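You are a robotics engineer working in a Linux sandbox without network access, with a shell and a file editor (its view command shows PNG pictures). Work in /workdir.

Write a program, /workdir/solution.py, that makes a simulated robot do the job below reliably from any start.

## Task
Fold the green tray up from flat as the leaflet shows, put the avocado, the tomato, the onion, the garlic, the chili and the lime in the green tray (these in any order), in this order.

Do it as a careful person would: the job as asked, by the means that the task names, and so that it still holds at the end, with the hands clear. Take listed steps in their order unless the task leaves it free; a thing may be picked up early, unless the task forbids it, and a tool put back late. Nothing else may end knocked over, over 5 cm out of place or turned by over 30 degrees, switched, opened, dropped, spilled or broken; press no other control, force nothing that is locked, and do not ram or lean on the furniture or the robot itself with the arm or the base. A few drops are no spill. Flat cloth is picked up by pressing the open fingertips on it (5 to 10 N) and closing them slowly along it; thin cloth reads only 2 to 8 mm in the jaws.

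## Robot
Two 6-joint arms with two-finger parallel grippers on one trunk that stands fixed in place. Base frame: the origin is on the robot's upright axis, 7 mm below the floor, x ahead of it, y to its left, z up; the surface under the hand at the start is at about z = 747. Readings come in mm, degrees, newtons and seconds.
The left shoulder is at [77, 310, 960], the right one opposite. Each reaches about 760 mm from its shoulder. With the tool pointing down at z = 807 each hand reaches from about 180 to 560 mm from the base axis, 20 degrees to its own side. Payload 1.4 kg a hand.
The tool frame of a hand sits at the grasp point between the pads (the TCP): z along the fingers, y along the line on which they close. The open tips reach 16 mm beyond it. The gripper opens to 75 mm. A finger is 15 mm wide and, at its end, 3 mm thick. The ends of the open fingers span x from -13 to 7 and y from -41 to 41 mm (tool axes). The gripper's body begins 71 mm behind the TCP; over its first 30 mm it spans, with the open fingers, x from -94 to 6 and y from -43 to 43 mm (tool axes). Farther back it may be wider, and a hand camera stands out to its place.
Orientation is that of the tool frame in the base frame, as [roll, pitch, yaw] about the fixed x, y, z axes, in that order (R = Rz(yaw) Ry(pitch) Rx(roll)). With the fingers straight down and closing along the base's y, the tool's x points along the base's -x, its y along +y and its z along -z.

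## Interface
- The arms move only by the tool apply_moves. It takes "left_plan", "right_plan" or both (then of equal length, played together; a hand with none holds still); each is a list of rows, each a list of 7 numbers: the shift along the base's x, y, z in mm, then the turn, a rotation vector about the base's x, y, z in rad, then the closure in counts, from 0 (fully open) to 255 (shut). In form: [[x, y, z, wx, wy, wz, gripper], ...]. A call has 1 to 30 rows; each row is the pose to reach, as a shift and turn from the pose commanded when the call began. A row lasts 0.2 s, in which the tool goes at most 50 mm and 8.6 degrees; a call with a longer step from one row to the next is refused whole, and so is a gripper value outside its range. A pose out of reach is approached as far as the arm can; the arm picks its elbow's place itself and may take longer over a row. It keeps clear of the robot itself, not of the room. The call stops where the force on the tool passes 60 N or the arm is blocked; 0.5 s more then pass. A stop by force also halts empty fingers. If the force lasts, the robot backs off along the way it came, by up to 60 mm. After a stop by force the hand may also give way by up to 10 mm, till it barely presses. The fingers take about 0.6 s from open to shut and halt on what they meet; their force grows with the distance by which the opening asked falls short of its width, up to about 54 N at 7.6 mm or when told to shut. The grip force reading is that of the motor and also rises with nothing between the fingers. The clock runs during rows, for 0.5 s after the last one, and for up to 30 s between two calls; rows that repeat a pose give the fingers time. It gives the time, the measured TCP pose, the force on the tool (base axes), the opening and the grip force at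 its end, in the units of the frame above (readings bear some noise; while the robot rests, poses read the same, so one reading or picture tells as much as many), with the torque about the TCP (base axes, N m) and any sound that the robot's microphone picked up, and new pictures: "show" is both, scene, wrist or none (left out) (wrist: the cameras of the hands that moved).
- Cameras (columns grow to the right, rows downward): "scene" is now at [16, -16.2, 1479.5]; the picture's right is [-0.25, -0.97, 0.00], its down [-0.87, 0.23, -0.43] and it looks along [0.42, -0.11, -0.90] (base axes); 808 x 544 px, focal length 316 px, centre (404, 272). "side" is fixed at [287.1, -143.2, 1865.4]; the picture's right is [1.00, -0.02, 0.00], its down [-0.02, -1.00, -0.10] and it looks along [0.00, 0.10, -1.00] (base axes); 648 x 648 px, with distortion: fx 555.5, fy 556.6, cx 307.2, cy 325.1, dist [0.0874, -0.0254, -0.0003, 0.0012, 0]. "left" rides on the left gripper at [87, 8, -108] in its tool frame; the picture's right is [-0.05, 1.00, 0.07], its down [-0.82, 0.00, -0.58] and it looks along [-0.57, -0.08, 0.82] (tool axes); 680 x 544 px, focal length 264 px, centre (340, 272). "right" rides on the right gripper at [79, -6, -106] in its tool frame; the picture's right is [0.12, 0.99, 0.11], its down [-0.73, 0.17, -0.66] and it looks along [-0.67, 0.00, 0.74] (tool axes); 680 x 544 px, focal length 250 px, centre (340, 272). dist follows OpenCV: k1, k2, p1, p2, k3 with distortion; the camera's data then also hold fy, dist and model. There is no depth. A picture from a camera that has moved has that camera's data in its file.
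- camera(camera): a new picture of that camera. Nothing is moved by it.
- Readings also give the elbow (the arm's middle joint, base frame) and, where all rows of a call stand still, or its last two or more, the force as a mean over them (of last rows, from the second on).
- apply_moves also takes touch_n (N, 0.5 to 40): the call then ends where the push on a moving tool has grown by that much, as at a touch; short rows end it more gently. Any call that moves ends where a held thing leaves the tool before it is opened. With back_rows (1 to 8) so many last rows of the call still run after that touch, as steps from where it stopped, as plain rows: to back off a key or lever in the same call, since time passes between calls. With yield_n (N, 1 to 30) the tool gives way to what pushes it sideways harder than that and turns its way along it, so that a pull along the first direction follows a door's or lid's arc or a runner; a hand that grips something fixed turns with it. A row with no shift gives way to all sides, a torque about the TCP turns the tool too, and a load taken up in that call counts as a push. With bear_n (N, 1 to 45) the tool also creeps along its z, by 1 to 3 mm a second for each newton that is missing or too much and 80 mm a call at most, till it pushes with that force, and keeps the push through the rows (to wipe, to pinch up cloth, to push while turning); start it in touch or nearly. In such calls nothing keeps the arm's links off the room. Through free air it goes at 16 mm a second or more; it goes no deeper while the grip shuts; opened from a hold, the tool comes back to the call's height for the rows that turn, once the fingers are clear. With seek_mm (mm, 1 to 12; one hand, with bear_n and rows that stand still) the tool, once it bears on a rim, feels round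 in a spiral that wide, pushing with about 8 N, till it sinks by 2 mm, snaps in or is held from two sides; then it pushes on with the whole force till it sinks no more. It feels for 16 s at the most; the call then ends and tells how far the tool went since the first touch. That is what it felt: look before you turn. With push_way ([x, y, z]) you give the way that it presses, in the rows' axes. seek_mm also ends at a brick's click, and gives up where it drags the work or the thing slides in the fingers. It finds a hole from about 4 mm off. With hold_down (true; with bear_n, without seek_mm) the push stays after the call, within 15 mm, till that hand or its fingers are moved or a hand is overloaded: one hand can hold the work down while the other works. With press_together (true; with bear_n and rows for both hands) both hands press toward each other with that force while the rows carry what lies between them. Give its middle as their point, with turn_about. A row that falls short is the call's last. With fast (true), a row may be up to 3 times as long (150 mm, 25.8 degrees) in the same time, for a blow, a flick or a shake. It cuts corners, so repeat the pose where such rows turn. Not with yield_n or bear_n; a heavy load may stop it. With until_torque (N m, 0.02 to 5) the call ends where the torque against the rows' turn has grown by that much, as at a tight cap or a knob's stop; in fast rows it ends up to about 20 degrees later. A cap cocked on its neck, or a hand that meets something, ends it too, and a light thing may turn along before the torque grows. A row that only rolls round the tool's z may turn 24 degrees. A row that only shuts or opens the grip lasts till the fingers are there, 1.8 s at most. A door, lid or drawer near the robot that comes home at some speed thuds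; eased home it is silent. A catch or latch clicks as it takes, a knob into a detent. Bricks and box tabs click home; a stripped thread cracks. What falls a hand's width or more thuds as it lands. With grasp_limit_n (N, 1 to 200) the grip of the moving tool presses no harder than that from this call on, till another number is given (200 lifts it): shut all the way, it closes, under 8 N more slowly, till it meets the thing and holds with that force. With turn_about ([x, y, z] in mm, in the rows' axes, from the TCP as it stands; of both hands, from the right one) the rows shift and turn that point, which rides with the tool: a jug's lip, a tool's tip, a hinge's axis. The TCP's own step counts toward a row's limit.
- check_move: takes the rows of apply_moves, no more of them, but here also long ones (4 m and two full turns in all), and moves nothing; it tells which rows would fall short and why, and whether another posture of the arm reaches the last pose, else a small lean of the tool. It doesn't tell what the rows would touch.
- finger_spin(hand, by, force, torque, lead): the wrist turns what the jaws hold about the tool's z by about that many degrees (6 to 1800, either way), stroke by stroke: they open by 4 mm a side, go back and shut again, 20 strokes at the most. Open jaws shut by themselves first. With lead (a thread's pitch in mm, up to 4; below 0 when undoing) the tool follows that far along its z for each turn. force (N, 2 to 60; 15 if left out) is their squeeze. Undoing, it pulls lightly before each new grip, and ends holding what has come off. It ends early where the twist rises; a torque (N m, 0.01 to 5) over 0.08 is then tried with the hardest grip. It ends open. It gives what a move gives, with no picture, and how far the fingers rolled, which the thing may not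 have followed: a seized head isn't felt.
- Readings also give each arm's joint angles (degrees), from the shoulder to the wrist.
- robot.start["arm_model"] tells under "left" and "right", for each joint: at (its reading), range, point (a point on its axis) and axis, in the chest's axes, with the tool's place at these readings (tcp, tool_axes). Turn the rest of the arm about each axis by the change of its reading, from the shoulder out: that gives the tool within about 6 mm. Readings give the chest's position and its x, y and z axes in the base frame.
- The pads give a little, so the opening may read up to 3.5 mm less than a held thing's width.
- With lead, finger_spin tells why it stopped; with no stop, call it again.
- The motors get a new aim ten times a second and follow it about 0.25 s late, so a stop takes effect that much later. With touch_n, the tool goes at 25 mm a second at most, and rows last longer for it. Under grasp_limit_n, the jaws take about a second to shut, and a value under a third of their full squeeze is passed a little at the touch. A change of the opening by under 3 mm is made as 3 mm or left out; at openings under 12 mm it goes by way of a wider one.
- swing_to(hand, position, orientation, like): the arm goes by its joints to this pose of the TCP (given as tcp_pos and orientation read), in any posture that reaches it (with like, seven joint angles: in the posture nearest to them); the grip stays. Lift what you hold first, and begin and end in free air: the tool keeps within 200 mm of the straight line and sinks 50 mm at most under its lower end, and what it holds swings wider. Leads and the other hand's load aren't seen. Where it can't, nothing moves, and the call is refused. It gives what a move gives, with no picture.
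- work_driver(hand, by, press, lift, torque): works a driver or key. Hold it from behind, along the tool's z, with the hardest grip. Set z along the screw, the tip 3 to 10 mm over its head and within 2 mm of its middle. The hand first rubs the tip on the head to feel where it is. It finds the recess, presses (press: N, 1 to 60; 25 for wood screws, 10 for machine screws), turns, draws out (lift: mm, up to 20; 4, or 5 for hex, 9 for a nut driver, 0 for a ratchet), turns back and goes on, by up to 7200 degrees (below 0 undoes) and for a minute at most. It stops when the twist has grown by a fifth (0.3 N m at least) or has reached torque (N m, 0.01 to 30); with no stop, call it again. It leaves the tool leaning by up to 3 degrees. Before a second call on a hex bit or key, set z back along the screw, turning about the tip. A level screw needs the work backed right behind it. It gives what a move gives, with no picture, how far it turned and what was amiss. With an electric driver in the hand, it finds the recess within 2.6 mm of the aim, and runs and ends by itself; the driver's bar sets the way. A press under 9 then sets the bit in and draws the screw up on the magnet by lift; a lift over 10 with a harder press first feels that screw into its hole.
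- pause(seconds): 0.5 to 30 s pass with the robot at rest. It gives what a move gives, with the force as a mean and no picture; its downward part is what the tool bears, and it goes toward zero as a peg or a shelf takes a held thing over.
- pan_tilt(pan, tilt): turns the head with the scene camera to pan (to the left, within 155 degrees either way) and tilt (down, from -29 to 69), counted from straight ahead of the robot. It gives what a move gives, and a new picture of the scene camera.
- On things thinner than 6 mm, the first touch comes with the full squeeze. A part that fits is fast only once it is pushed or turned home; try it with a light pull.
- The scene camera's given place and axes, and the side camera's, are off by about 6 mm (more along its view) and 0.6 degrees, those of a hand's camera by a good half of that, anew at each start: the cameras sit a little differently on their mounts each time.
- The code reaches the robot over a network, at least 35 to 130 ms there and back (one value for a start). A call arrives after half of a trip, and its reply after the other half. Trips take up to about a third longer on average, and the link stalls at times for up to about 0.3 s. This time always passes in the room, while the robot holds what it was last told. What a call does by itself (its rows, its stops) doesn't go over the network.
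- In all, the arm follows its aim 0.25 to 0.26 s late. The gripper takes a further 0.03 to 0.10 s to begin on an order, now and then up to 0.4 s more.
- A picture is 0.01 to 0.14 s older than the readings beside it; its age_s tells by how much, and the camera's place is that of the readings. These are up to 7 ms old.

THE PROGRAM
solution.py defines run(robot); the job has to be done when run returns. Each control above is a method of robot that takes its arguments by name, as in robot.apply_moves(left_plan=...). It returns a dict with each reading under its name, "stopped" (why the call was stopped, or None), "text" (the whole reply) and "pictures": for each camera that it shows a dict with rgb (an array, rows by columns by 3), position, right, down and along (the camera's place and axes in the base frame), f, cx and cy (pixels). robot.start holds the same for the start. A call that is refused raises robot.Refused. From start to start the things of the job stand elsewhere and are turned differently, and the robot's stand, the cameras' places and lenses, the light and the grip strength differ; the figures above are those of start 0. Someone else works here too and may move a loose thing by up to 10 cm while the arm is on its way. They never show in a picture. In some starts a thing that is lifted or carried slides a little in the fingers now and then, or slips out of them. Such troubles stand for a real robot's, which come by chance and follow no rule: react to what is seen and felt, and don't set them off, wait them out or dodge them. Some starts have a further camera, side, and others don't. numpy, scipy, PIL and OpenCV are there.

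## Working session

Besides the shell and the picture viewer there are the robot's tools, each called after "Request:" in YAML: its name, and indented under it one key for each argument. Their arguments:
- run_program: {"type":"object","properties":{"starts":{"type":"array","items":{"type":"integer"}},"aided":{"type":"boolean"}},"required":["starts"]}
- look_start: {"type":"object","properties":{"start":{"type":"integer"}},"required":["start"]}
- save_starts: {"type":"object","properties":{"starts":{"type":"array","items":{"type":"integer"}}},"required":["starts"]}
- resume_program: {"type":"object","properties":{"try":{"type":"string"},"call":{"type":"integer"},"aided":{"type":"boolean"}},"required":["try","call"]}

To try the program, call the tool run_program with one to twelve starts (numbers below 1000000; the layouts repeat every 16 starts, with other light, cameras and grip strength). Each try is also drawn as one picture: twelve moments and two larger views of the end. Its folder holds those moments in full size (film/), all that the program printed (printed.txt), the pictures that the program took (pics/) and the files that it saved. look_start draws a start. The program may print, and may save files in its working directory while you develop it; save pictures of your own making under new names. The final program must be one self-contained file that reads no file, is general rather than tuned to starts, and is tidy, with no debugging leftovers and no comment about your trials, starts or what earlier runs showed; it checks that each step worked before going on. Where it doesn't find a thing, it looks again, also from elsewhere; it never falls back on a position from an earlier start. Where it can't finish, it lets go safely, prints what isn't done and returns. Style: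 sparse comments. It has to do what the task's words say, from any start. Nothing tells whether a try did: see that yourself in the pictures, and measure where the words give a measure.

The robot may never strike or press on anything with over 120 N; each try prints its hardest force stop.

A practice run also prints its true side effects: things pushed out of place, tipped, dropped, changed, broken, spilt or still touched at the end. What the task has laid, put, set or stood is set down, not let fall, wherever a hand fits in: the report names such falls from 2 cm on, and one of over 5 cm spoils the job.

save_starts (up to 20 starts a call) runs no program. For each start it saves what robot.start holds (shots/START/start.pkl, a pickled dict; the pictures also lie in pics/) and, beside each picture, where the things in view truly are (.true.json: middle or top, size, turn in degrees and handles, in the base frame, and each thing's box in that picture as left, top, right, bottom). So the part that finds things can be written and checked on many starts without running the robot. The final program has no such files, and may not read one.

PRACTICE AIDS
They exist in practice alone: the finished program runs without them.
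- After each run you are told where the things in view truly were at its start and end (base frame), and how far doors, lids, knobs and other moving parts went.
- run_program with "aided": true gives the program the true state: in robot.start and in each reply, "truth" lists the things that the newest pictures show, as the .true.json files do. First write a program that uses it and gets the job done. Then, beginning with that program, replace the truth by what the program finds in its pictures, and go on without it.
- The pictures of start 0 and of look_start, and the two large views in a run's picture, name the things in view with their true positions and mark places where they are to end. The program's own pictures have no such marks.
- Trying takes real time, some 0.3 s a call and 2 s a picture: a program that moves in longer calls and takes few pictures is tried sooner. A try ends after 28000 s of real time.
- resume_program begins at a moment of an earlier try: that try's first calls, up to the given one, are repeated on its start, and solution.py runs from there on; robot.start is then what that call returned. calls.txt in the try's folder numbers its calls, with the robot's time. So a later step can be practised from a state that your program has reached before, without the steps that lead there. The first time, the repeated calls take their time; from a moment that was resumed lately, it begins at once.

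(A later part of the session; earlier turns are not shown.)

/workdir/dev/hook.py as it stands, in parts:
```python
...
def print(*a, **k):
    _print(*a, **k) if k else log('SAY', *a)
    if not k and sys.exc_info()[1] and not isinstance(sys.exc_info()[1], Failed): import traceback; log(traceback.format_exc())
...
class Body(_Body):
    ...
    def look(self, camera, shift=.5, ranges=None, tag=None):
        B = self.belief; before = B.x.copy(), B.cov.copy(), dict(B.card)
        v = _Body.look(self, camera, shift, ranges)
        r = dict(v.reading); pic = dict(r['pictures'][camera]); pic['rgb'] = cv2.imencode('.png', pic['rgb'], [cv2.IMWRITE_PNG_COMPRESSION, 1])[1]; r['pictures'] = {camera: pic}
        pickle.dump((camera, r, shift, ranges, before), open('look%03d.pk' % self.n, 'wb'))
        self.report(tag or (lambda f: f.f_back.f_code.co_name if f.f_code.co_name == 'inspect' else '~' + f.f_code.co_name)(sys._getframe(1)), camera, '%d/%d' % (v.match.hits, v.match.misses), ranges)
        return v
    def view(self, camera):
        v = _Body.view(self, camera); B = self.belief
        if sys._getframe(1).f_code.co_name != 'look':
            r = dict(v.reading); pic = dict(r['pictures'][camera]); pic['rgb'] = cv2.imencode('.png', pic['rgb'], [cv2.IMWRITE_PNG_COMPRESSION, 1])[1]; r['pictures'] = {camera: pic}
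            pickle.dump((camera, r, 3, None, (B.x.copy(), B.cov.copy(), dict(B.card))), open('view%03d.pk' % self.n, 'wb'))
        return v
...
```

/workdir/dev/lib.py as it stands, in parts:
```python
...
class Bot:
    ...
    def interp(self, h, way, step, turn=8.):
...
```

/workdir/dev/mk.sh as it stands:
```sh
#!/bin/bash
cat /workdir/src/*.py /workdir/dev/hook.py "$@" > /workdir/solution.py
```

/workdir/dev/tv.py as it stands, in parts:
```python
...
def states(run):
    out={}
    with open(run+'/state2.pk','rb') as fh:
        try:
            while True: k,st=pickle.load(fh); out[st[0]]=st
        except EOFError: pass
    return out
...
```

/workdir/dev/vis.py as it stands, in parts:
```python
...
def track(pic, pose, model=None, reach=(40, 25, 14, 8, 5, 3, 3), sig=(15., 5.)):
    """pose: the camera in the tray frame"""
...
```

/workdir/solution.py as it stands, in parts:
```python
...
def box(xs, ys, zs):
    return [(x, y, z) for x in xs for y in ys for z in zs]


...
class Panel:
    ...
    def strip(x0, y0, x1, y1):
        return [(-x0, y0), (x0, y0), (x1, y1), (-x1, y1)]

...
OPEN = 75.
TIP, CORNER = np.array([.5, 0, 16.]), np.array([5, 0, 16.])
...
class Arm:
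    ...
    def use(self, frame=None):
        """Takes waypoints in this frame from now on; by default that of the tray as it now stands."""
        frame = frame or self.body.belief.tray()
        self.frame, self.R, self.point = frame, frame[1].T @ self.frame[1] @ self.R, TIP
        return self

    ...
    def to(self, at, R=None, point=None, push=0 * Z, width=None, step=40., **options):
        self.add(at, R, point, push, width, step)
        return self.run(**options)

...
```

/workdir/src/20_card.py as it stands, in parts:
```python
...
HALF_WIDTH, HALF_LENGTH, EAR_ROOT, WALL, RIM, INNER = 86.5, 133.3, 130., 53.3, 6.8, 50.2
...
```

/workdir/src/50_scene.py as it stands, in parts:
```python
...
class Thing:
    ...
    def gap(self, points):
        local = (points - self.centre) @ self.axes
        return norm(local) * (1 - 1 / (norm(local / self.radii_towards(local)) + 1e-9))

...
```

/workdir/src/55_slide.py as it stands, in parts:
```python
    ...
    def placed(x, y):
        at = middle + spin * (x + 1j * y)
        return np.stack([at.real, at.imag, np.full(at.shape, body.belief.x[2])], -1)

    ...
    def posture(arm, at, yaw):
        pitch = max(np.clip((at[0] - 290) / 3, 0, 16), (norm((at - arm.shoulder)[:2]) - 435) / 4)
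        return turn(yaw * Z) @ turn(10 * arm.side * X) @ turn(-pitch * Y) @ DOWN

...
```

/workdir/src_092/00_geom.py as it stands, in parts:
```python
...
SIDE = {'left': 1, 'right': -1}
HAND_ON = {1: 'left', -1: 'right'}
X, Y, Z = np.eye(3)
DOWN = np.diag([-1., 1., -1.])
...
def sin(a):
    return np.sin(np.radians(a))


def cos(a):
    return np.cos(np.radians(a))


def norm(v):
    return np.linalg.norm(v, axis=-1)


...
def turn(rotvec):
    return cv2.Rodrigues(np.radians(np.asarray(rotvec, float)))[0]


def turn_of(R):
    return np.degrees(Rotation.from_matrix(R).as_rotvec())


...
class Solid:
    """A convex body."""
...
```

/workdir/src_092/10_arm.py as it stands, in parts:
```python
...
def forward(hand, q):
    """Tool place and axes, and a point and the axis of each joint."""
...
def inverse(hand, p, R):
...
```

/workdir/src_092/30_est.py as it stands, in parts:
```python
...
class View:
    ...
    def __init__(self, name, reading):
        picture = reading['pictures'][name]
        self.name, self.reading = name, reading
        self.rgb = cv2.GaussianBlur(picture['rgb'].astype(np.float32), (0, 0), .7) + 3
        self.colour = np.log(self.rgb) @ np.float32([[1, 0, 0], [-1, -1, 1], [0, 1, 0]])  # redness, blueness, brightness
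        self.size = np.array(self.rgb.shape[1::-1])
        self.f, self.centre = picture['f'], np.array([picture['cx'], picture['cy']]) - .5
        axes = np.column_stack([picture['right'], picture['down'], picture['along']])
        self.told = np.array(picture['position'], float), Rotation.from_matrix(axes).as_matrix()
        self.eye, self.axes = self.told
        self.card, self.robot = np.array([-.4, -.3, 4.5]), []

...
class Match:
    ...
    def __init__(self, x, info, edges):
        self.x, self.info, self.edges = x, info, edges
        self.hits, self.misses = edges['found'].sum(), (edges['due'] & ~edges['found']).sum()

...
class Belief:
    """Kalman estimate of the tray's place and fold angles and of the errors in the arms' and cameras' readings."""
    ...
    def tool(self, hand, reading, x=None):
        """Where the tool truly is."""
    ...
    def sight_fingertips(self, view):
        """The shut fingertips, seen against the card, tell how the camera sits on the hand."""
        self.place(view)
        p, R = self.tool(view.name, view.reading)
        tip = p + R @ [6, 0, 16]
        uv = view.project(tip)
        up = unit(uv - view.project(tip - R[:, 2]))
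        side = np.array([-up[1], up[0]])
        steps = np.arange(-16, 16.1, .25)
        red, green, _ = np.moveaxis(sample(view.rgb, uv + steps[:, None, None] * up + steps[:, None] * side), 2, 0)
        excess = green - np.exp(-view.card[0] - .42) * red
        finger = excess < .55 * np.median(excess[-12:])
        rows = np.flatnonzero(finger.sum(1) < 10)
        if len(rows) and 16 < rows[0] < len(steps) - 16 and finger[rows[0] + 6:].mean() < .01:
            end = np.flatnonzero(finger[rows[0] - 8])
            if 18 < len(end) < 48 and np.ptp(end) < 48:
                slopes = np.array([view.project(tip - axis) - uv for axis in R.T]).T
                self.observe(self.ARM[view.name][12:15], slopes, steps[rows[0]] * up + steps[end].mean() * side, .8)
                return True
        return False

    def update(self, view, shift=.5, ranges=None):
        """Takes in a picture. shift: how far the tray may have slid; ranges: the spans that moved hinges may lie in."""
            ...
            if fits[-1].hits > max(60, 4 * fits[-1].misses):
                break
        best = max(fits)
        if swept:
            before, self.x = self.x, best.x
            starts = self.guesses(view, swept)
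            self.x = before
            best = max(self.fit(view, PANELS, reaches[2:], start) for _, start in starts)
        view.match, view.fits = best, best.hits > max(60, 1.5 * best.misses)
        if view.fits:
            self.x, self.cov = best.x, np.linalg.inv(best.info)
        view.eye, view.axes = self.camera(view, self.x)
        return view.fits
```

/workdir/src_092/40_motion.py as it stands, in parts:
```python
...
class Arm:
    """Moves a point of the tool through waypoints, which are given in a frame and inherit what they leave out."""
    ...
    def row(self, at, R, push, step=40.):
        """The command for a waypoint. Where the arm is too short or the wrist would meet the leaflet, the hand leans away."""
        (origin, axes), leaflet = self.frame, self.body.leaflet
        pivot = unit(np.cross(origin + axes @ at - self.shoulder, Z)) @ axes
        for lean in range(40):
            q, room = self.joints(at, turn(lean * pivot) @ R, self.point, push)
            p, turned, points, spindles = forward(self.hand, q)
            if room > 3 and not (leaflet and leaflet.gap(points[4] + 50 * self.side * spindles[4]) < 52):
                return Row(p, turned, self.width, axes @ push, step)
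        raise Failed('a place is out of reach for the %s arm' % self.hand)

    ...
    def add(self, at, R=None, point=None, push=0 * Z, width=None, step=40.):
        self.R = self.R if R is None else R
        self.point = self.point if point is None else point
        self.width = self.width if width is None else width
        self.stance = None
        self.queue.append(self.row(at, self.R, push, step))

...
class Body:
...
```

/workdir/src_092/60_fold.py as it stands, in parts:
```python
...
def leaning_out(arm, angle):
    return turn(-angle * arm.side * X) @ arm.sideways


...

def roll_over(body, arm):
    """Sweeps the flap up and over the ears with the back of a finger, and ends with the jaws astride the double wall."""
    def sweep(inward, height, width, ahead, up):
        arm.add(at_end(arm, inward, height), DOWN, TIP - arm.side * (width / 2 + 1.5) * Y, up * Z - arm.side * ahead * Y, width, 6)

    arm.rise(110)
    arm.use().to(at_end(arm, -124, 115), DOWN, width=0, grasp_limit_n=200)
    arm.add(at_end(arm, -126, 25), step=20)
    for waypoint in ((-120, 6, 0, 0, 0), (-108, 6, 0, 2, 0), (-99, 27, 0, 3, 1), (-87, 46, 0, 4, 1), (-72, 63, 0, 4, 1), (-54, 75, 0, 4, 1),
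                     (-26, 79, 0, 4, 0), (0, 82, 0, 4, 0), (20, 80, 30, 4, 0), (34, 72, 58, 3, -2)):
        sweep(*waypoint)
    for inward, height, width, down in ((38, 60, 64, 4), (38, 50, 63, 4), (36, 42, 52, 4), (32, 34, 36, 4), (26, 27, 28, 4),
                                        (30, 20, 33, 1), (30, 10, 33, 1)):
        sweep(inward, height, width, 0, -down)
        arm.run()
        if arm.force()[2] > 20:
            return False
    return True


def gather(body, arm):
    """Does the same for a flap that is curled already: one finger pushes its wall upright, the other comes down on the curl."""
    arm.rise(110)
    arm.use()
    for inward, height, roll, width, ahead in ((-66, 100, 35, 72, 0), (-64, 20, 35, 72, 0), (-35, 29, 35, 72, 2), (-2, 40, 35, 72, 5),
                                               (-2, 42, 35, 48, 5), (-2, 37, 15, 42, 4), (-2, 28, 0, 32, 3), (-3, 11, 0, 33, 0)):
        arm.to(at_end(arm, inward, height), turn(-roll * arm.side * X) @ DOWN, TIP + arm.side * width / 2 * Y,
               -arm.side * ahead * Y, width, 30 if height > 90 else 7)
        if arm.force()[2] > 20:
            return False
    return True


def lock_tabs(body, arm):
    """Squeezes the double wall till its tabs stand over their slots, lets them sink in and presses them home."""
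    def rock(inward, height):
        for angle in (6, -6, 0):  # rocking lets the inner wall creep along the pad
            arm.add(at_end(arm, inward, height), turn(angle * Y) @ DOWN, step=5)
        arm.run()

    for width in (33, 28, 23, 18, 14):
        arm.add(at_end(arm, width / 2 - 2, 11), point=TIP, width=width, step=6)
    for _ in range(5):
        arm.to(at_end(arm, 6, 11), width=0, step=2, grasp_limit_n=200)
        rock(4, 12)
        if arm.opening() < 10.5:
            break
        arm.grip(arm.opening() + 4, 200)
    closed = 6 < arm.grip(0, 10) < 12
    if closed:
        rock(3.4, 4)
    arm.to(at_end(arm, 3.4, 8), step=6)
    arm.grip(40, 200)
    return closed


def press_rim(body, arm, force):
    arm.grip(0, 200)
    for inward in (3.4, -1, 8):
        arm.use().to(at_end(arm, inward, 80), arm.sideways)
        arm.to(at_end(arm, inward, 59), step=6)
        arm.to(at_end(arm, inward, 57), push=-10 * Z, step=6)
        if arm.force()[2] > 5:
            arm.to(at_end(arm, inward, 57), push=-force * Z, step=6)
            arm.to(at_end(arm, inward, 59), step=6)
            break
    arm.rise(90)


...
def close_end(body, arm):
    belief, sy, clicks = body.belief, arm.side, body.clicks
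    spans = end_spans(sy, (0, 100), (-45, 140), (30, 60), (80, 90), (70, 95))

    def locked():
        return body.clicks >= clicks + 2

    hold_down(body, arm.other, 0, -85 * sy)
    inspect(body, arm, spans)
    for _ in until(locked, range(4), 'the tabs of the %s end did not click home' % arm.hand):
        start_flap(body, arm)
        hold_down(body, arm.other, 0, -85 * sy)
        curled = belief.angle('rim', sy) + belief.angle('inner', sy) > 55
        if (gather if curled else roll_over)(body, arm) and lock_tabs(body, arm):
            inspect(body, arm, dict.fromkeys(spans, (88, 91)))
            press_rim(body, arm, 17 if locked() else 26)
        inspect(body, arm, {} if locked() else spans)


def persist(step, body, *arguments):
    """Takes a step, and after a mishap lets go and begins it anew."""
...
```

View /workdir/runs/097_start36/film/05_370s.png

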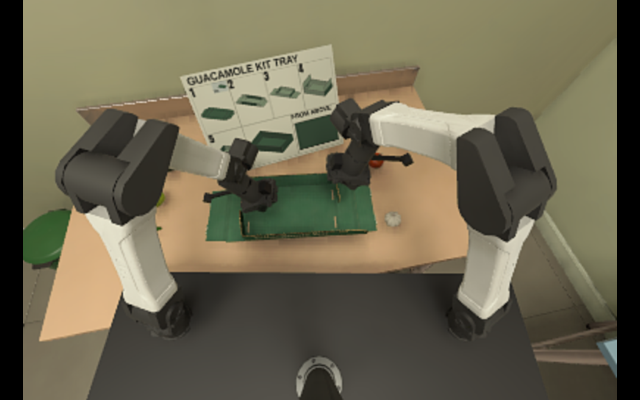

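```bash
cd /workdir && cat > /tmp/a.py <<'E'
__name__='x'; exec(open('/workdir/dev/tv.py').read())
def tg(B,leaf,q):
    p,R=forward('left',q)[:2]
    rd={'left_tcp_pos':p,'left_orientation':Rotation.from_matrix(R).as_euler('xyz',degrees=True),'left_wrist_force':[0,0,0],'left_moment':[0,0,0]}
    p,R=B.tool('left',rd); _,_,pts,ax=forward('left',inverse('left',p,R))
    return leaf.gap(pts[4]+50*ax[4]).round(), leaf.gap(pts[3:5]).round(), (pts[4]+50*ax[4]).round()
for run,n in (('090_start4',145),('097_start36',165)):
    S=states('/workdir/runs/'+run)
    sv={(int(l.split()[0]),int(l.split()[1])):np.array(l.split()[3:],float) for l in open('/workdir/runs/%s/servo.txt'%run)}
    st=S[n-1]; leaf=Solid(*st[2]['body'][1]); B=Belief(); B.__dict__.update(st[3])
    print(run,tg(B,leaf,sv[n,1][6:12]),'tray off',B.x[:3]-st[1]['green tray']['centre'],'leaf centre',(leaf.points[[0,2,4,5]].mean(0)).round())
class Bd: pass
b=Bd(); b.belief=B; b.leaflet=leaf
a=Arm.__new__(Arm); a.__dict__.update(st[4][1]); a.body=b
wall,rest,sx=83,-11,1
def behind(angle, along=52, up=20):
    return np.array([sx * (HALF_WIDTH + up * cos(wall) - along * sin(angle) * sin(wall)), (EAR_ROOT + along * cos(angle)),1.5 + up * sin(wall) + along * sin(angle) * cos(wall)])
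def rolled(angle): return turn(sx * np.interp(angle, (-30, 0, 55, 100), (5, 22, 22, 0)) * Y) @ leaning_out(a, 25)
for ang in (-36,-21,-6,8,23,38):
    r=a.row(behind(ang),rolled(ang),0*Z); b.leaflet=None; r0=a.row(behind(ang),rolled(ang),0*Z); b.leaflet=leaf
    print(ang,norm(turn_of(r.R@r0.R.T)).round(),tg(B,leaf,inverse('left',r.p,r.R)))
E
python3 /tmp/a.py
```

```text
090_start4 (np.float64(41.0), array([103.,  87.]), array([562., 298., 928.])) tray off [5.9 0.2 1. ] leaf centre [664. 148. 747.]
097_start36 (np.float64(57.0), array([117., 104.]), array([552., 305., 933.])) tray off [ 8.9 -0.8  0.3] leaf centre [672. 148. 746.]
-36 0.0 (np.float64(62.0), array([137., 103.]), array([556., 300., 945.]))
-21 0.0 (np.float64(54.0), array([125.,  97.]), array([560., 308., 939.]))
-6 6.0 (np.float64(55.0), array([124., 100.]), array([554., 313., 936.]))
8 6.0 (np.float64(55.0), array([121., 101.]), array([551., 313., 932.]))
23 1.0 (np.float64(53.0), array([114.,  99.]), array([552., 307., 925.]))
38 0.0 (np.float64(62.0), array([123., 108.]), array([544., 298., 925.]))
```

```bash
cd /workdir && cat dev/e45.py && sed -i 's/self.side \* spindles\[4\]) < 52)/self.side * spindles[4]) < 66)/' src/40_motion.py && python3 - <<'E'
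p='/workdir/src/60_fold.py'; s=open(p).read()
s=s.replace("def press_rim(body, arm, force):","def press_rim(arm):").replace("push=-force * Z, step=6)","push=-26 * Z, step=6)").replace("press_rim(body, arm, 17 if locked() else 26)","press_rim(arm)")
open(p,'w').write(s)
E
cat > dev/e48.py <<'E'
SRC,AT='097_start36',161
def run(robot):
    body=Body(robot); persist(tuck_ears,body,body.arms[1])
E
dev/mk.sh dev/e48.py
```

```text
SRC,AT='090_start5',428
def run(robot):
    body=Body(robot); body.belief.finished=True
    try: pack(body)
    except Failed as e: log('FAILED',e)
    body.let_go()
```

Request:
resume_program:
  try: "097_start36"
  call: 161
  aided: true

```text
start 36: the program ran to its end; ended at 337 s after 20 calls; force stops 0; side effects: kit tray is still touched; picture: runs/098_start36/film.png
truly, at the start (base frame, mm): green tray middle [331.0, 140.0, 746.0], turned -53.0 degrees; avocado middle [529.0, 498.0, 771.0], turned 78.0 degrees; green tray inside top [335.0, 142.0, 748.0], turned -53.0 degrees; tomato middle [549.0, -182.0, 764.0], turned -92.0 degrees; onion middle [644.0, -305.0, 772.0], turned 61.0 degrees; garlic middle [343.0, -215.0, 766.0], turned -149.0 degrees; chili middle [297.0, 494.0, 756.0], turned 114.0 degrees; lime middle [399.0, 489.0, 768.0], turned -35.0 degrees; green tray right front ear middle [342.0, -63.0, 746.0], turned to 0.0 degrees (shut 90.0, open 0.0); green tray left outer wall middle [236.0, 268.0, 746.0], turned to 0.0 degrees (shut 90.0, open 0.0); green tray front wall middle [240.0, 72.0, 746.0], turned to 0.0 degrees (shut 90.0, open 0.0); green tray left back ear middle [320.0, 342.0, 746.0], turned to 0.0 degrees (shut 90.0, open 0.0); green tray left wall top middle [218.0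, 292.0, 746.0], turned to 0.0 degrees (shut 90.0, open 0.0); green tray back wall middle [422.0, 207.0, 746.0], turned to 0.0 degrees (shut 90.0, open 0.0); green tray left inner wall middle [201.0, 316.0, 746.0], turned to 0.0 degrees (shut 90.0, open 0.0); green tray right outer wall middle [427.0, 11.0, 746.0], turned to 0.0 degrees (shut 90.0, open 0.0)
truly, at the end (base frame, mm): green tray middle [376.0, 84.0, 746.0], turned -86.0 degrees; avocado middle [529.0, 498.0, 771.0], turned 78.0 degrees; green tray inside top [380.0, 84.0, 748.0], turned -86.0 degrees; tomato middle [549.0, -182.0, 764.0], turned -92.0 degrees; onion middle [644.0, -305.0, 772.0], turned 61.0 degrees; garlic middle [343.0, -215.0, 766.0], turned -149.0 degrees; chili middle [297.0, 494.0, 756.0], turned 114.0 degrees; lime middle [399.0, 489.0, 768.0], turned -35.0 degrees; green tray right outer wall middle [387.0, -75.0, 746.0], turned to 0.1 degrees (shut 90.0, open 0.0); green tray right wall top middle [389.0, -105.0, 746.0], turned to 0.0 degrees (shut 90.0, open 0.0); green tray left front ear middle [314.0, 217.0, 777.0], turned to 80.4 degrees (shut 90.0, open 0.0); green tray left back ear middle [417.0, 223.0, 776.0], turned to 82.3 degrees (shut 90.0, open 0.0); green tray right front ear middle [297.0, -91.0, 771.0], turned to -1.0 degrees (shut 90.0, open 0.0); green tray right back ear middle [484.0, -77.0, 771.0], turned to -10.3 degrees (shut 90.0, open 0.0); green tray left outer wall middle [364.0, 244.0, 746.0], turned to 0.1 degrees (shut 90.0, open 0.0); green tray left wall top middle [362.0, 274.0, 746.0], turned to -0.0 degrees (shut 90.0, open 0.0)
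truly, parts that move: green tray right front ear turns from 90 (shut) to 0 (open) degrees: 0 at the start, -11.9 to 0.1 on the way, -1 at the end; green tray left outer wall turns from 90 (shut) to 0 (open) degrees: 0 at the start, 0 to 0.1 on the way, 0.1 at the end; green tray front wall turns from 90 (shut) to 0 (open) degrees: 0 at the start, 0 to 140.4 on the way, 81.7 at the end; green tray left back ear turns from 90 (shut) to 0 (open) degrees: 0 at the start, -23.8 to 157.9 on the way, 82.3 at the end; green tray left wall top turns from 90 (shut) to 0 (open) degrees: 0 at the start, 0 to 0 on the way, -0 at the end; green tray back wall turns from 90 (shut) to 0 (open) degrees: 0 at the start, 0 to 144.7 on the way, 82.9 at the end; green tray left inner wall turns from 90 (shut) to 0 (open) degrees: 0 at the start, 0 to 0 on the way, -0 at the end; green tray right outer wall turns from 90 (shut) to 0 (open) degrees: 0 at the start, 0 to 0.2 on the way, 0.1 at the end
```

```bash
cd /workdir && cat runs/098_start36/log.txt | cut -c1-140; grep "fold_ear l" runs/098_start36/moves.txt | head -6; grep -h "pick chili" runs/09[027]_*/log.txt | cut -d' ' -f4- | tr '\n' ';'; echo; grep -n -B12 -A6 "pick chili" runs/097_start44/log.txt | cut -c1-150
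```

```text
#163 tuck_ears l 333/4 lb-11 lf-1 T[385  83 746   4] tip[ -1 169 111] w0 F[-2  0  0]
#172 fold_ear l 286/7 B83 lb82(82) T[386  84 746   4] tip[ -2 170 111] w0 F[ 3 -1  0]
#181 fold_ear l 262/15 lf81(80) T[384  83 746   4] tip[  0 170 112] w0 F[-2  0 -1]
#164 fold_ear l [119 172  90] w0.0 g46 [-3  0  0]
#165 fold_ear l [ 63 176  27] w0.0 g45 [-1  0 -1]
#166 fold_ear l [ 38 133  27] w0.0 g46 [1 1 0]
#167 fold_ear l [54 96 28] w0.0 g45 [-2  1  1]
#168 fold_ear l [64 86 26] w0.0 g45 [-1  1  0]
#169 fold_ear l [ 50 166  95] w0.0 g45 [ 0  0 -1]
w25.3 27.0 [-6,0,9];w15.2 25.0 [-10,0,11];w17.4 25.0 [-1,0,11];w19.2 28.0 [-9,0,8];w25.2 27.0 [-5,0,7];w15.6 27.0 [-6,0,7];w26.2 28.0 [-7,0,7];w20.5 28.0 [-8,0,8];w20.5 25.0 [-6,0,8];w26.2 29.0 [-5,0,6];w25.0 27.0 [-6,0,7];w24.6 27.0 [-6,0,9];w25.2 27.0 [-6,0,7];w24.0 27.0 [-6,0,11];w23.6 26.0 [-4,0,9];w24.8 27.0 [-6,0,9];w23.5 25.0 [3,0,10];w24.9 27.0 [-5,0,6];w25.7 28.0 [-5,0,7];w24.5 27.0 [-5,0,7];w16.8 27.0 [-10,0,9];w26.4 28.0 [-6,0,7];w26.4 28.0 [-4,0,9];w15.3 25.0 [-11,0,11];
101-#440 ~lower [223,-389,765] lean20 yaw-38 w75 [1,0,2] F[0,-1,0] 
102-#441 ~felt 1 F[2,-2,7]
103-#442 ~sees [-4,-1] [50,50] z1 in[-5,1,-8] 0.9
104-#448 pick onion w50.0 52.0 [-6,0,-4]
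105-#450 ~sight_tray r 145/23 Lt90(84) Rt90(84) T[380 -41 741  -2] tip[ 31 -11 106] w50 F[-1  0  0]
106-#453 ~lower [-48,-12,28] lean0 yaw-0 w50 [3,2,-1] F[2,0,6] 
107-#460 survey T [382,-41,740,-2]  A[1,3]1.4 c[12,9]1.0 G[-1,1]0.6 L[3,1]0.9 O[-4,0]0.9 T[-1,0]1.5
108-#463 ~sees [7,0] [91,24] z-8 in[-23,39,121] 1.1
109-#465 ~sees [4,-1] [96,25] z-4 in[-15,14,66] 1.0
110-#467 ~lower [703,391,751] lean36 yaw114 w38 [-1,-2,3] F[-1,0,1] 
111-#469 ~felt 1 F[-8,0,8]
112-#470 ~sees [7,-4] [96,24] z0 in[-33,3,3] 1.3
113:#476 pick chili w15.3 25.0 [-11,0,11]
114-#478 ~sight_tray l 165/1 Lt90(84) Li90(95) Rt90(84) T[379 -44 740  -2] tip[ 33  13 102] w15 F[-4  3 -1]
115-#481 ~lower [42,12,17] lean0 yaw-0 w15 [3,-2,5] F[2,-1,7] 
116-#488 survey T [381,-43,740,-2]  A[0,2]1.5 C[9,-1]1.9 G[-2,0]0.6 L[2,0]1.0 O[-5,-1]0.9 T[-2,-1]1.3
117-SAY The tray is folded and packed.
```

```bash
cd /workdir && cat src/*.py > /tmp/final.py && python3 - <<'E'
import re,collections,ast
s=open('/tmp/final.py').read()
c=collections.Counter(re.findall(r'[A-Za-z_]\w*',s))
t=ast.parse(s); names=set()
for n in ast.walk(t):
    if isinstance(n,(ast.FunctionDef,ast.ClassDef)): names.add(n.name)
    if isinstance(n,ast.Name) and isinstance(n.ctx,ast.Store): names.add(n.id)
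    if isinstance(n,ast.alias): names.add(n.asname or n.name)
print('once:',[n for n in names if c[n]==1])
st={n.attr for n in ast.walk(t) if isinstance(n,ast.Attribute) and isinstance(n.ctx,ast.Store)}; ld={n.attr for n in ast.walk(t) if isinstance(n,ast.Attribute) and isinstance(n.ctx,ast.Load)}
print('attrs never read',st-ld)
for f in ast.walk(t):
    if isinstance(f,ast.FunctionDef):
        S={n.id for n in ast.walk(f) if isinstance(n,ast.Name) and isinstance(n.ctx,ast.Store)}|{a.arg for a in f.args.args}; L={n.id for n in ast.walk(f) if isinstance(n,ast.Name) and isinstance(n.ctx,ast.Load)}
        if S-L-{'_','self'}: print(f.name,S-L-{'_'})
print(max(map(len,s.splitlines())),sum(len(l)>140 for l in s.splitlines()),len(s))
E
grep -n "#" /tmp/final.py | cut -c1-200
```

```text
once: ['__gt__', 'HAND_ON']
attrs never read {'edges', 'match'}
roll_over {'body'}
gather {'body'}
lock_tabs {'body'}
148 5 88026
25:# ---------------------------------------------------------------- geometry
88:# ---------------------------------------------------------------- arms
91:SERVO_GIVE = np.array([.16, .14, .17, 4., 4.1, 6.])  # degrees per N m
99:LENS = Solid(np.vstack([12 * BALL, box([-85], (-12, 12), (-30, -55))]))  # with its bracket, from the camera's place
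161:# ---------------------------------------------------------------- the card
162:# Tray frame: x towards the back wall, y along the tray to the left, z up from the table.
242:# ---------------------------------------------------------------- seeing the tray
256:        self.colour = np.log(self.rgb) @ np.float32([[1, 0, 0], [-1, -1, 1], [0, 1, 0]])  # redness, blueness, brightness
343:    ARM = {'left': np.arange(22, 40), 'right': np.arange(40, 58)}  # joint offsets, joint flex, camera mount
559:# ---------------------------------------------------------------- moving
762:# ---------------------------------------------------------------- the table and the things on it
764:# Longest radius, half width, height over width; redness and blueness beside the card's, brightness beside the table's.
768:TAPERED = {'avocado': (.6, 15), 'chili': (.45, 6)}  # length of the blunt end over that of the thin end; slope of the axis
769:DECK_HIDES = 210.  # up to this x the robot's own deck hides the table from the head
1032:# ---------------------------------------------------------------- laying the blank ready
1141:        for share in np.linspace(1, 0, 10):  # the wrists lag under the drag and catch up as the press eases
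1164:# ---------------------------------------------------------------- folding
1166:# How a panel is pried up. Rows: its angle, the hand's roll, the opening, the push inwards and upwards.
1287:    def rolled(angle):  # the tip has to lead: a push on the ear's top would dig its foot into the card
1342:        for angle in (6, -6, 0):  # rocking lets the inner wall creep along the pad
1467:# ---------------------------------------------------------------- packing
1470:PAD = np.array([-6, 0, -4.])  # the middle of the pads
1471:CARRY = 104.  # height of a carried thing's middle
1473:DECK = Solid(box((-200, 180), (-440, 440), (700, 826)))  # the plate that carries the arms
1475:Hold = namedtuple('Hold', 'cost at R point width')  # point: where the thing's middle lies in the hand
```

```bash
cd /workdir && python3 - <<'E'
import re
def sub(p,*pairs):
    s=open(p).read()
    for a,b in pairs:
        assert a in s,(p,a); s=s.replace(a,b)
    open(p,'w').write(s)
sub('src/00_geom.py',("HAND_ON = {1: 'left', -1: 'right'}\n",""))
sub('src/30_est.py',("self.x, self.info, self.edges = x, info, edges","self.x, self.info = x, info"),
    ("view.match, view.fits = best, best.hits > max(60, 1.5 * best.misses)","view.fits = best.hits > max(60, 1.5 * best.misses)"),
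    ("self.card, self.robot = np.array([-.4, -.3, 4.5]), []","self.card, self.robot, self.fits = np.array([-.4, -.3, 4.5]), [], False"),
    ("""steps[end].mean() * side, .8)
                return True
        return False
""","""steps[end].mean() * side, .8)
"""))
sub('src/60_fold.py',("def roll_over(body, arm)","def roll_over(arm)"),("def gather(body, arm)","def gather(arm)"),("def lock_tabs(body, arm)","def lock_tabs(arm)"),
    ("(gather if curled else roll_over)(body, arm) and lock_tabs(body, arm)","(gather if curled else roll_over)(arm) and lock_tabs(arm)"))
sub('dev/hook.py',("'%d/%d' % (v.match.hits, v.match.misses)","'ok' if v.fits else 'NOFIT'"))
E
cat src/*.py > solution.py && python3 -c "
import importlib.util as u
s=u.spec_from_file_location('s','/workdir/solution.py'); m=u.module_from_spec(s); s.loader.exec_module(m); print('ok')" && rm -rf __pycache__ && grep -n -B3 "^# -----" solution.py | grep -c '^[0-9]*-$'; awk 'length>140{print NR": "$0}' solution.py; rm -rf src_097; cp -r src src_097
```

```text
ok
17
1074:     wall, ear, floor = ([norm((placed(x, s * y) - [60, 300 * s, 0])[..., :2]) for s in (1, -1)] for x, y in ((140, 90), (120, 193), (45, 115)))
1123:         arm.to(track[0] + 100 * Z, posture(arm, track[0], way[0, 2]), CORNER - flat * s * (OPEN + 3) / 2 * Y, width=flat * OPEN, grasp_limit_n=200)
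1186:         arm.use().to([30 * sx, arm.side * (170 + 15 * abs(sx)), 110 + 15 * attempt], leaning_out(arm, 15 + 7 * abs(sx)), width=0, grasp_limit_n=200)
1469: WALL_POINTS = np.array(box((-85, 85), range(-130, 131, 10), (20, 38, 55)) + box(range(-80, 81, 10), (-135, -125, 125, 135), (20, 38, 55)), float)
1494:     others = [t for n, t in body.things.items() if n != but and n not in body.packed] + [t.placed(origin, axes) for t in body.packed.values()]
```

```bash
cd /workdir && python3 - <<'E'
def sub(p,*pairs):
    s=open(p).read()
    for a,b in pairs:
        assert a in s,(p,a); s=s.replace(a,b)
    open(p,'w').write(s)
sub('src/55_slide.py',("for s in (1, -1)] for x, y in ((140, 90)","for s in (1, -1)]\n                        for x, y in ((140, 90)"),
 ("        arm.to(track[0] + 100 * Z, posture(arm, track[0], way[0, 2]), CORNER - flat * s * (OPEN + 3) / 2 * Y, width",
  "        fingertip = CORNER - flat * s * (OPEN + 3) / 2 * Y\n        arm.to(track[0] + 100 * Z, posture(arm, track[0], way[0, 2]), fingertip, width"))
sub('src/60_fold.py',("        arm.use().to([30 * sx, arm.side * (170 + 15 * abs(sx)), 110 + 15 * attempt], leaning_out",
 "        vantage = [30 * sx, arm.side * (170 + 15 * abs(sx)), 110 + 15 * attempt]\n        arm.use().to(vantage, leaning_out"))
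sub('src/70_pick.py',("(20, 38, 55)) + box(range(-80","(20, 38, 55))\n                       + box(range(-80"),
 ("n not in body.packed] + [t.placed(origin, axes) for t in body.packed.values()]","n not in body.packed]\n    others += [t.placed(origin, axes) for t in body.packed.values()]"))
import glob
fs=sorted(glob.glob('src/*.py'))
for f in fs:
    s=open(f).read().strip('\n'); open(f,'w').write(s+('\n' if f==fs[-1] else '\n\n\n'))
E
cat src/*.py > solution.py && python3 -B -c "
exec(open('/workdir/solution.py').read()); print('ok')"; rm -rf src_097; cp -r src src_097
```

```text
ok
```

Request:
run_program:
  starts: [100,101,102,103,104,105,106,107,108,109,110,111]

```text
start 100: the program ran to its end; ended at 1074 s after 603 calls; force stops 1, the hardest at 60 N; side effects: none; picture: runs/099_start100/film.png
truly, at the start (base frame, mm): green tray middle [331.0, 140.0, 746.0], turned -53.0 degrees; avocado middle [529.0, 498.0, 771.0], turned 78.0 degrees; green tray inside top [335.0, 142.0, 748.0], turned -53.0 degrees; tomato middle [549.0, -182.0, 764.0], turned -92.0 degrees; onion middle [644.0, -305.0, 772.0], turned 61.0 degrees; garlic middle [343.0, -215.0, 766.0], turned -149.0 degrees; chili middle [297.0, 494.0, 756.0], turned 114.0 degrees; lime middle [399.0, 489.0, 768.0], turned -35.0 degrees; green tray left outer wall middle [236.0, 268.0, 746.0], turned to 0.0 degrees (shut 90.0, open 0.0); green tray right front ear middle [342.0, -63.0, 746.0], turned to 0.0 degrees (shut 90.0, open 0.0); green tray left back ear middle [320.0, 342.0, 746.0], turned to 0.0 degrees (shut 90.0, open 0.0); green tray left wall top middle [218.0, 292.0, 746.0], turned to 0.0 degrees (shut 90.0, open 0.0); green tray front wall middle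 [240.0, 72.0, 746.0], turned to 0.0 degrees (shut 90.0, open 0.0); green tray left inner wall middle [201.0, 316.0, 746.0], turned to 0.0 degrees (shut 90.0, open 0.0); green tray back wall middle [422.0, 207.0, 746.0], turned to 0.0 degrees (shut 90.0, open 0.0); green tray right outer wall middle [427.0, 11.0, 746.0], turned to 0.0 degrees (shut 90.0, open 0.0)
truly, at the end (base frame, mm): green tray middle [374.0, 67.0, 746.0], turned -83.0 degrees; avocado middle [335.0, 136.0, 774.0], turned -76.0 degrees; green tray inside top [378.0, 68.0, 748.0], turned -83.0 degrees; tomato middle [336.0, -5.0, 767.0], turned -37.0 degrees; onion middle [333.0, 55.0, 775.0], turned 88.0 degrees; garlic middle [413.0, -17.0, 769.0], turned -68.0 degrees; chili middle [405.0, 152.0, 759.0], turned -116.0 degrees; lime middle [401.0, 91.0, 771.0], turned -123.0 degrees; green tray left wall top middle [357.0, 196.0, 799.0], turned to 90.3 degrees (shut 90.0, open 0.0); green tray left outer wall middle [357.0, 200.0, 773.0], turned to 89.5 degrees (shut 90.0, open 0.0); green tray left front ear middle [310.0, 190.0, 772.0], turned to 89.7 degrees (shut 90.0, open 0.0); green tray left inner wall middle [358.0, 193.0, 773.0], turned to 88.9 degrees (shut 90.0, open 0.0); green tray left back ear middle [404.0, 202.0, 772.0], turned to 89.7 degrees (shut 90.0, open 0.0)
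truly, parts that move: green tray left outer wall turns from 90 (shut) to 0 (open) degrees: 0 at the start, 0 to 92.4 on the way, 89.5 at the end; green tray right front ear turns from 90 (shut) to 0 (open) degrees: 0 at the start, -12.7 to 153.3 on the way, 89.7 at the end; green tray left back ear turns from 90 (shut) to 0 (open) degrees: 0 at the start, -21.3 to 157.9 on the way, 89.7 at the end; green tray left wall top turns from 90 (shut) to 0 (open) degrees: 0 at the start, 0 to 99.1 on the way, 90.3 at the end; green tray front wall turns from 90 (shut) to 0 (open) degrees: 0 at the start, 0 to 140.7 on the way, 89.4 at the end; green tray left inner wall turns from 90 (shut) to 0 (open) degrees: 0 at the start, 0 to 109.6 on the way, 88.9 at the end; green tray back wall turns from 90 (shut) to 0 (open) degrees: 0 at the start, 0 to 143.9 on the way, 89.4 at the end; green tray right outer wall turns from 90 (shut) to 0 (open) degrees: 0 at the start, 0 to 90.5 on the way, 89.5 at the end
Beginning a step anew: stopped in row 6 (left hand): the force on the tool passed its limit at 60 N (the readings are from after the stop); the commanded pose is now the measured one.
The tray is folded and packed.

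start 101: the program ran to its end; ended at 404 s after 226 calls; force stops 0; side effects: none; picture: runs/099_start101/film.png
truly, at the start (base frame, mm): green tray middle [444.0, 46.0, 738.0], turned 75.0 degrees; avocado middle [274.0, 443.0, 765.0], turned 54.0 degrees; green tray inside top [440.0, 47.0, 740.0], turned 75.0 degrees; tomato middle [691.0, -188.0, 757.0], turned -44.0 degrees; onion middle [778.0, -310.0, 765.0], turned 145.0 degrees; garlic middle [543.0, -276.0, 759.0], turned -124.0 degrees; chili middle [344.0, 343.0, 748.0], turned -121.0 degrees; lime middle [560.0, 506.0, 758.0], turned 15.0 degrees; green tray right back ear middle [379.0, 237.0, 738.0], turned to 0.0 degrees (shut 90.0, open 0.0); green tray left inner wall middle [389.0, -167.0, 738.0], turned to 0.0 degrees (shut 90.0, open 0.0); green tray left wall top middle [396.0, -138.0, 738.0], turned to 0.0 degrees (shut 90.0, open 0.0); green tray right inner wall middle [499.0, 258.0, 738.0], turned to 0.0 degrees (shut 90.0, open 0.0); green tray left front ear middle [509.0, -146.0, 738.0], turned to 0.0 degrees (shut 90.0, open 0.0); green tray left outer wall middle [404.0, -109.0, 738.0], turned to 0.0 degrees (shut 90.0, open 0.0); green tray right wall top middle [492.0, 229.0, 738.0], turned to 0.0 degrees (shut 90.0, open 0.0); green tray right outer wall middle [484.0, 200.0, 738.0], turned to 0.0 degrees (shut 90.0, open 0.0)
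truly, at the end (base frame, mm): green tray middle [377.0, 46.0, 739.0], turned 92.0 degrees; avocado middle [274.0, 443.0, 765.0], turned 54.0 degrees; green tray inside top [373.0, 45.0, 740.0], turned 92.0 degrees; tomato middle [691.0, -188.0, 757.0], turned -44.0 degrees; onion middle [778.0, -310.0, 765.0], turned 145.0 degrees; garlic middle [543.0, -276.0, 759.0], turned -124.0 degrees; chili middle [344.0, 343.0, 748.0], turned -121.0 degrees; lime middle [560.0, 506.0, 758.0], turned 15.0 degrees; green tray right inner wall middle [369.0, 265.0, 738.0], turned to 0.0 degrees (shut 90.0, open 0.0); green tray right back ear middle [281.0, 211.0, 764.0], turned to -0.8 degrees (shut 90.0, open 0.0); green tray right wall top middle [370.0, 235.0, 738.0], turned to 0.0 degrees (shut 90.0, open 0.0); green tray right outer wall middle [371.0, 205.0, 739.0], turned to -0.0 degrees (shut 90.0, open 0.0); green tray right front ear middle [424.0, 183.0, 769.0], turned to 80.9 degrees (shut 90.0, open 0.0); green tray left inner wall middle [385.0, -174.0, 739.0], turned to -0.0 degrees (shut 90.0, open 0.0); green tray left back ear middle [293.0, -127.0, 764.0], turned to -0.8 degrees (shut 90.0, open 0.0); green tray left wall top middle [384.0, -144.0, 739.0], turned to -0.0 degrees (shut 90.0, open 0.0)
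truly, parts that move: green tray right back ear turns from 90 (shut) to 0 (open) degrees: 0 at the start, -12.5 to 0 on the way, -0.8 at the end; green tray left inner wall turns from 90 (shut) to 0 (open) degrees: 0 at the start, 0 to 0 on the way, -0 at the end; green tray left wall top turns from 90 (shut) to 0 (open) degrees: 0 at the start, 0 to 0 on the way, -0 at the end; green tray right inner wall turns from 90 (shut) to 0 (open) degrees: 0 at the start, 0 to 0 on the way, 0 at the end; green tray left front ear turns from 90 (shut) to 0 (open) degrees: 0 at the start, -0.8 to 0.1 on the way, -0.8 at the end; green tray left outer wall turns from 90 (shut) to 0 (open) degrees: 0 at the start, 0 to 0.1 on the way, 0 at the end; green tray right wall top turns from 90 (shut) to 0 (open) degrees: 0 at the start, 0 to 0 on the way, 0 at the end; green tray right outer wall turns from 90 (shut) to 0 (open) degrees: 0 at the start, 0 to 0 on the way, -0 at the end
Beginning a step anew: a place is out of reach for the left arm.
Beginning a step anew: a place is out of reach for the left arm.
Stopped: a place is out of reach for the left arm.
Not done: folding the tray, packing the garlic, packing the avocado, packing the tomato, packing the onion, packing the lime, packing the chili.

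start 102: the program ran to its end; ended at 608 s after 335 calls; force stops 0; side effects: none; picture: runs/099_start102/film.png
truly, at the start (base frame, mm): green tray middle [393.0, -8.0, 735.0], turned -68.0 degrees; avocado middle [553.0, 333.0, 761.0], turned -124.0 degrees; green tray inside top [397.0, -6.0, 737.0], turned -68.0 degrees; tomato middle [610.0, -233.0, 754.0], turned -93.0 degrees; onion middle [467.0, -336.0, 760.0], turned 80.0 degrees; garlic middle [562.0, -420.0, 755.0], turned -166.0 degrees; chili middle [215.0, 333.0, 744.0], turned -28.0 degrees; lime middle [367.0, 326.0, 756.0], turned 6.0 degrees; green tray left outer wall middle [333.0, 140.0, 735.0], turned to 0.0 degrees (shut 90.0, open 0.0); green tray right front ear middle [353.0, -207.0, 735.0], turned to 0.0 degrees (shut 90.0, open 0.0); green tray left wall top middle [322.0, 168.0, 735.0], turned to 0.0 degrees (shut 90.0, open 0.0); green tray left inner wall middle [311.0, 195.0, 735.0], turned to 0.0 degrees (shut 90.0, open 0.0); green tray left front ear middle [226.0, 107.0, 735.0], turned to 0.0 degrees (shut 90.0, open 0.0); green tray right outer wall middle [453.0, -156.0, 735.0], turned to 0.0 degrees (shut 90.0, open 0.0); green tray right wall top middle [464.0, -184.0, 735.0], turned to 0.0 degrees (shut 90.0, open 0.0); green tray right inner wall middle [475.0, -211.0, 735.0], turned to 0.0 degrees (shut 90.0, open 0.0)
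truly, at the end (base frame, mm): green tray middle [367.0, 34.0, 735.0], turned -123.0 degrees; avocado middle [553.0, 333.0, 761.0], turned -124.0 degrees; green tray inside top [370.0, 32.0, 737.0], turned -123.0 degrees; tomato middle [610.0, -233.0, 754.0], turned -93.0 degrees; onion middle [467.0, -336.0, 760.0], turned 80.0 degrees; garlic middle [562.0, -420.0, 755.0], turned -166.0 degrees; chili middle [215.0, 333.0, 744.0], turned -28.0 degrees; lime middle [367.0, 326.0, 756.0], turned 6.0 degrees; green tray left front ear middle [397.0, 177.0, 765.0], turned to 80.7 degrees (shut 90.0, open 0.0); green tray left inner wall middle [453.0, 170.0, 801.0], turned to 53.2 degrees (shut 90.0, open 0.0); green tray right inner wall middle [254.0, -143.0, 774.0], turned to 1.1 degrees (shut 90.0, open 0.0); green tray left wall top middle [460.0, 180.0, 776.0], turned to 24.4 degrees (shut 90.0, open 0.0); green tray left outer wall middle [449.0, 163.0, 754.0], turned to 44.0 degrees (shut 90.0, open 0.0); green tray right wall top middle [268.0, -121.0, 760.0], turned to 1.0 degrees (shut 90.0, open 0.0); green tray right back ear middle [337.0, -108.0, 765.0], turned to 80.7 degrees (shut 90.0, open 0.0); green tray right outer wall middle [282.0, -98.0, 747.0], turned to 25.6 degrees (shut 90.0, open 0.0)
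truly, parts that move: green tray left outer wall turns from 90 (shut) to 0 (open) degrees: 0 at the start, 0 to 92.8 on the way, 44 at the end; green tray right front ear turns from 90 (shut) to 0 (open) degrees: 0 at the start, -0.7 to 152 on the way, 78.6 at the end; green tray left wall top turns from 90 (shut) to 0 (open) degrees: 0 at the start, 0 to 81.1 on the way, 24.4 at the end; green tray left inner wall turns from 90 (shut) to 0 (open) degrees: 0 at the start, 0 to 92.4 on the way, 53.2 at the end; green tray left front ear turns from 90 (shut) to 0 (open) degrees: 0 at the start, -11.2 to 153.4 on the way, 80.7 at the end; green tray right outer wall turns from 90 (shut) to 0 (open) degrees: 0 at the start, 0 to 60.8 on the way, 25.6 at the end; green tray right wall top turns from 90 (shut) to 0 (open) degrees: 0 at the start, 0 to 10.8 on the way, 1 at the end; green tray right inner wall turns from 90 (shut) to 0 (open) degrees: 0 at the start, 0 to 9.6 on the way, 1.1 at the end
Beginning a step anew: stopped in row 12 (left hand): the arm was blocked; the commanded pose is now the measured one.
Beginning a step anew: row 1 steps farther than a row can; nothing moved.
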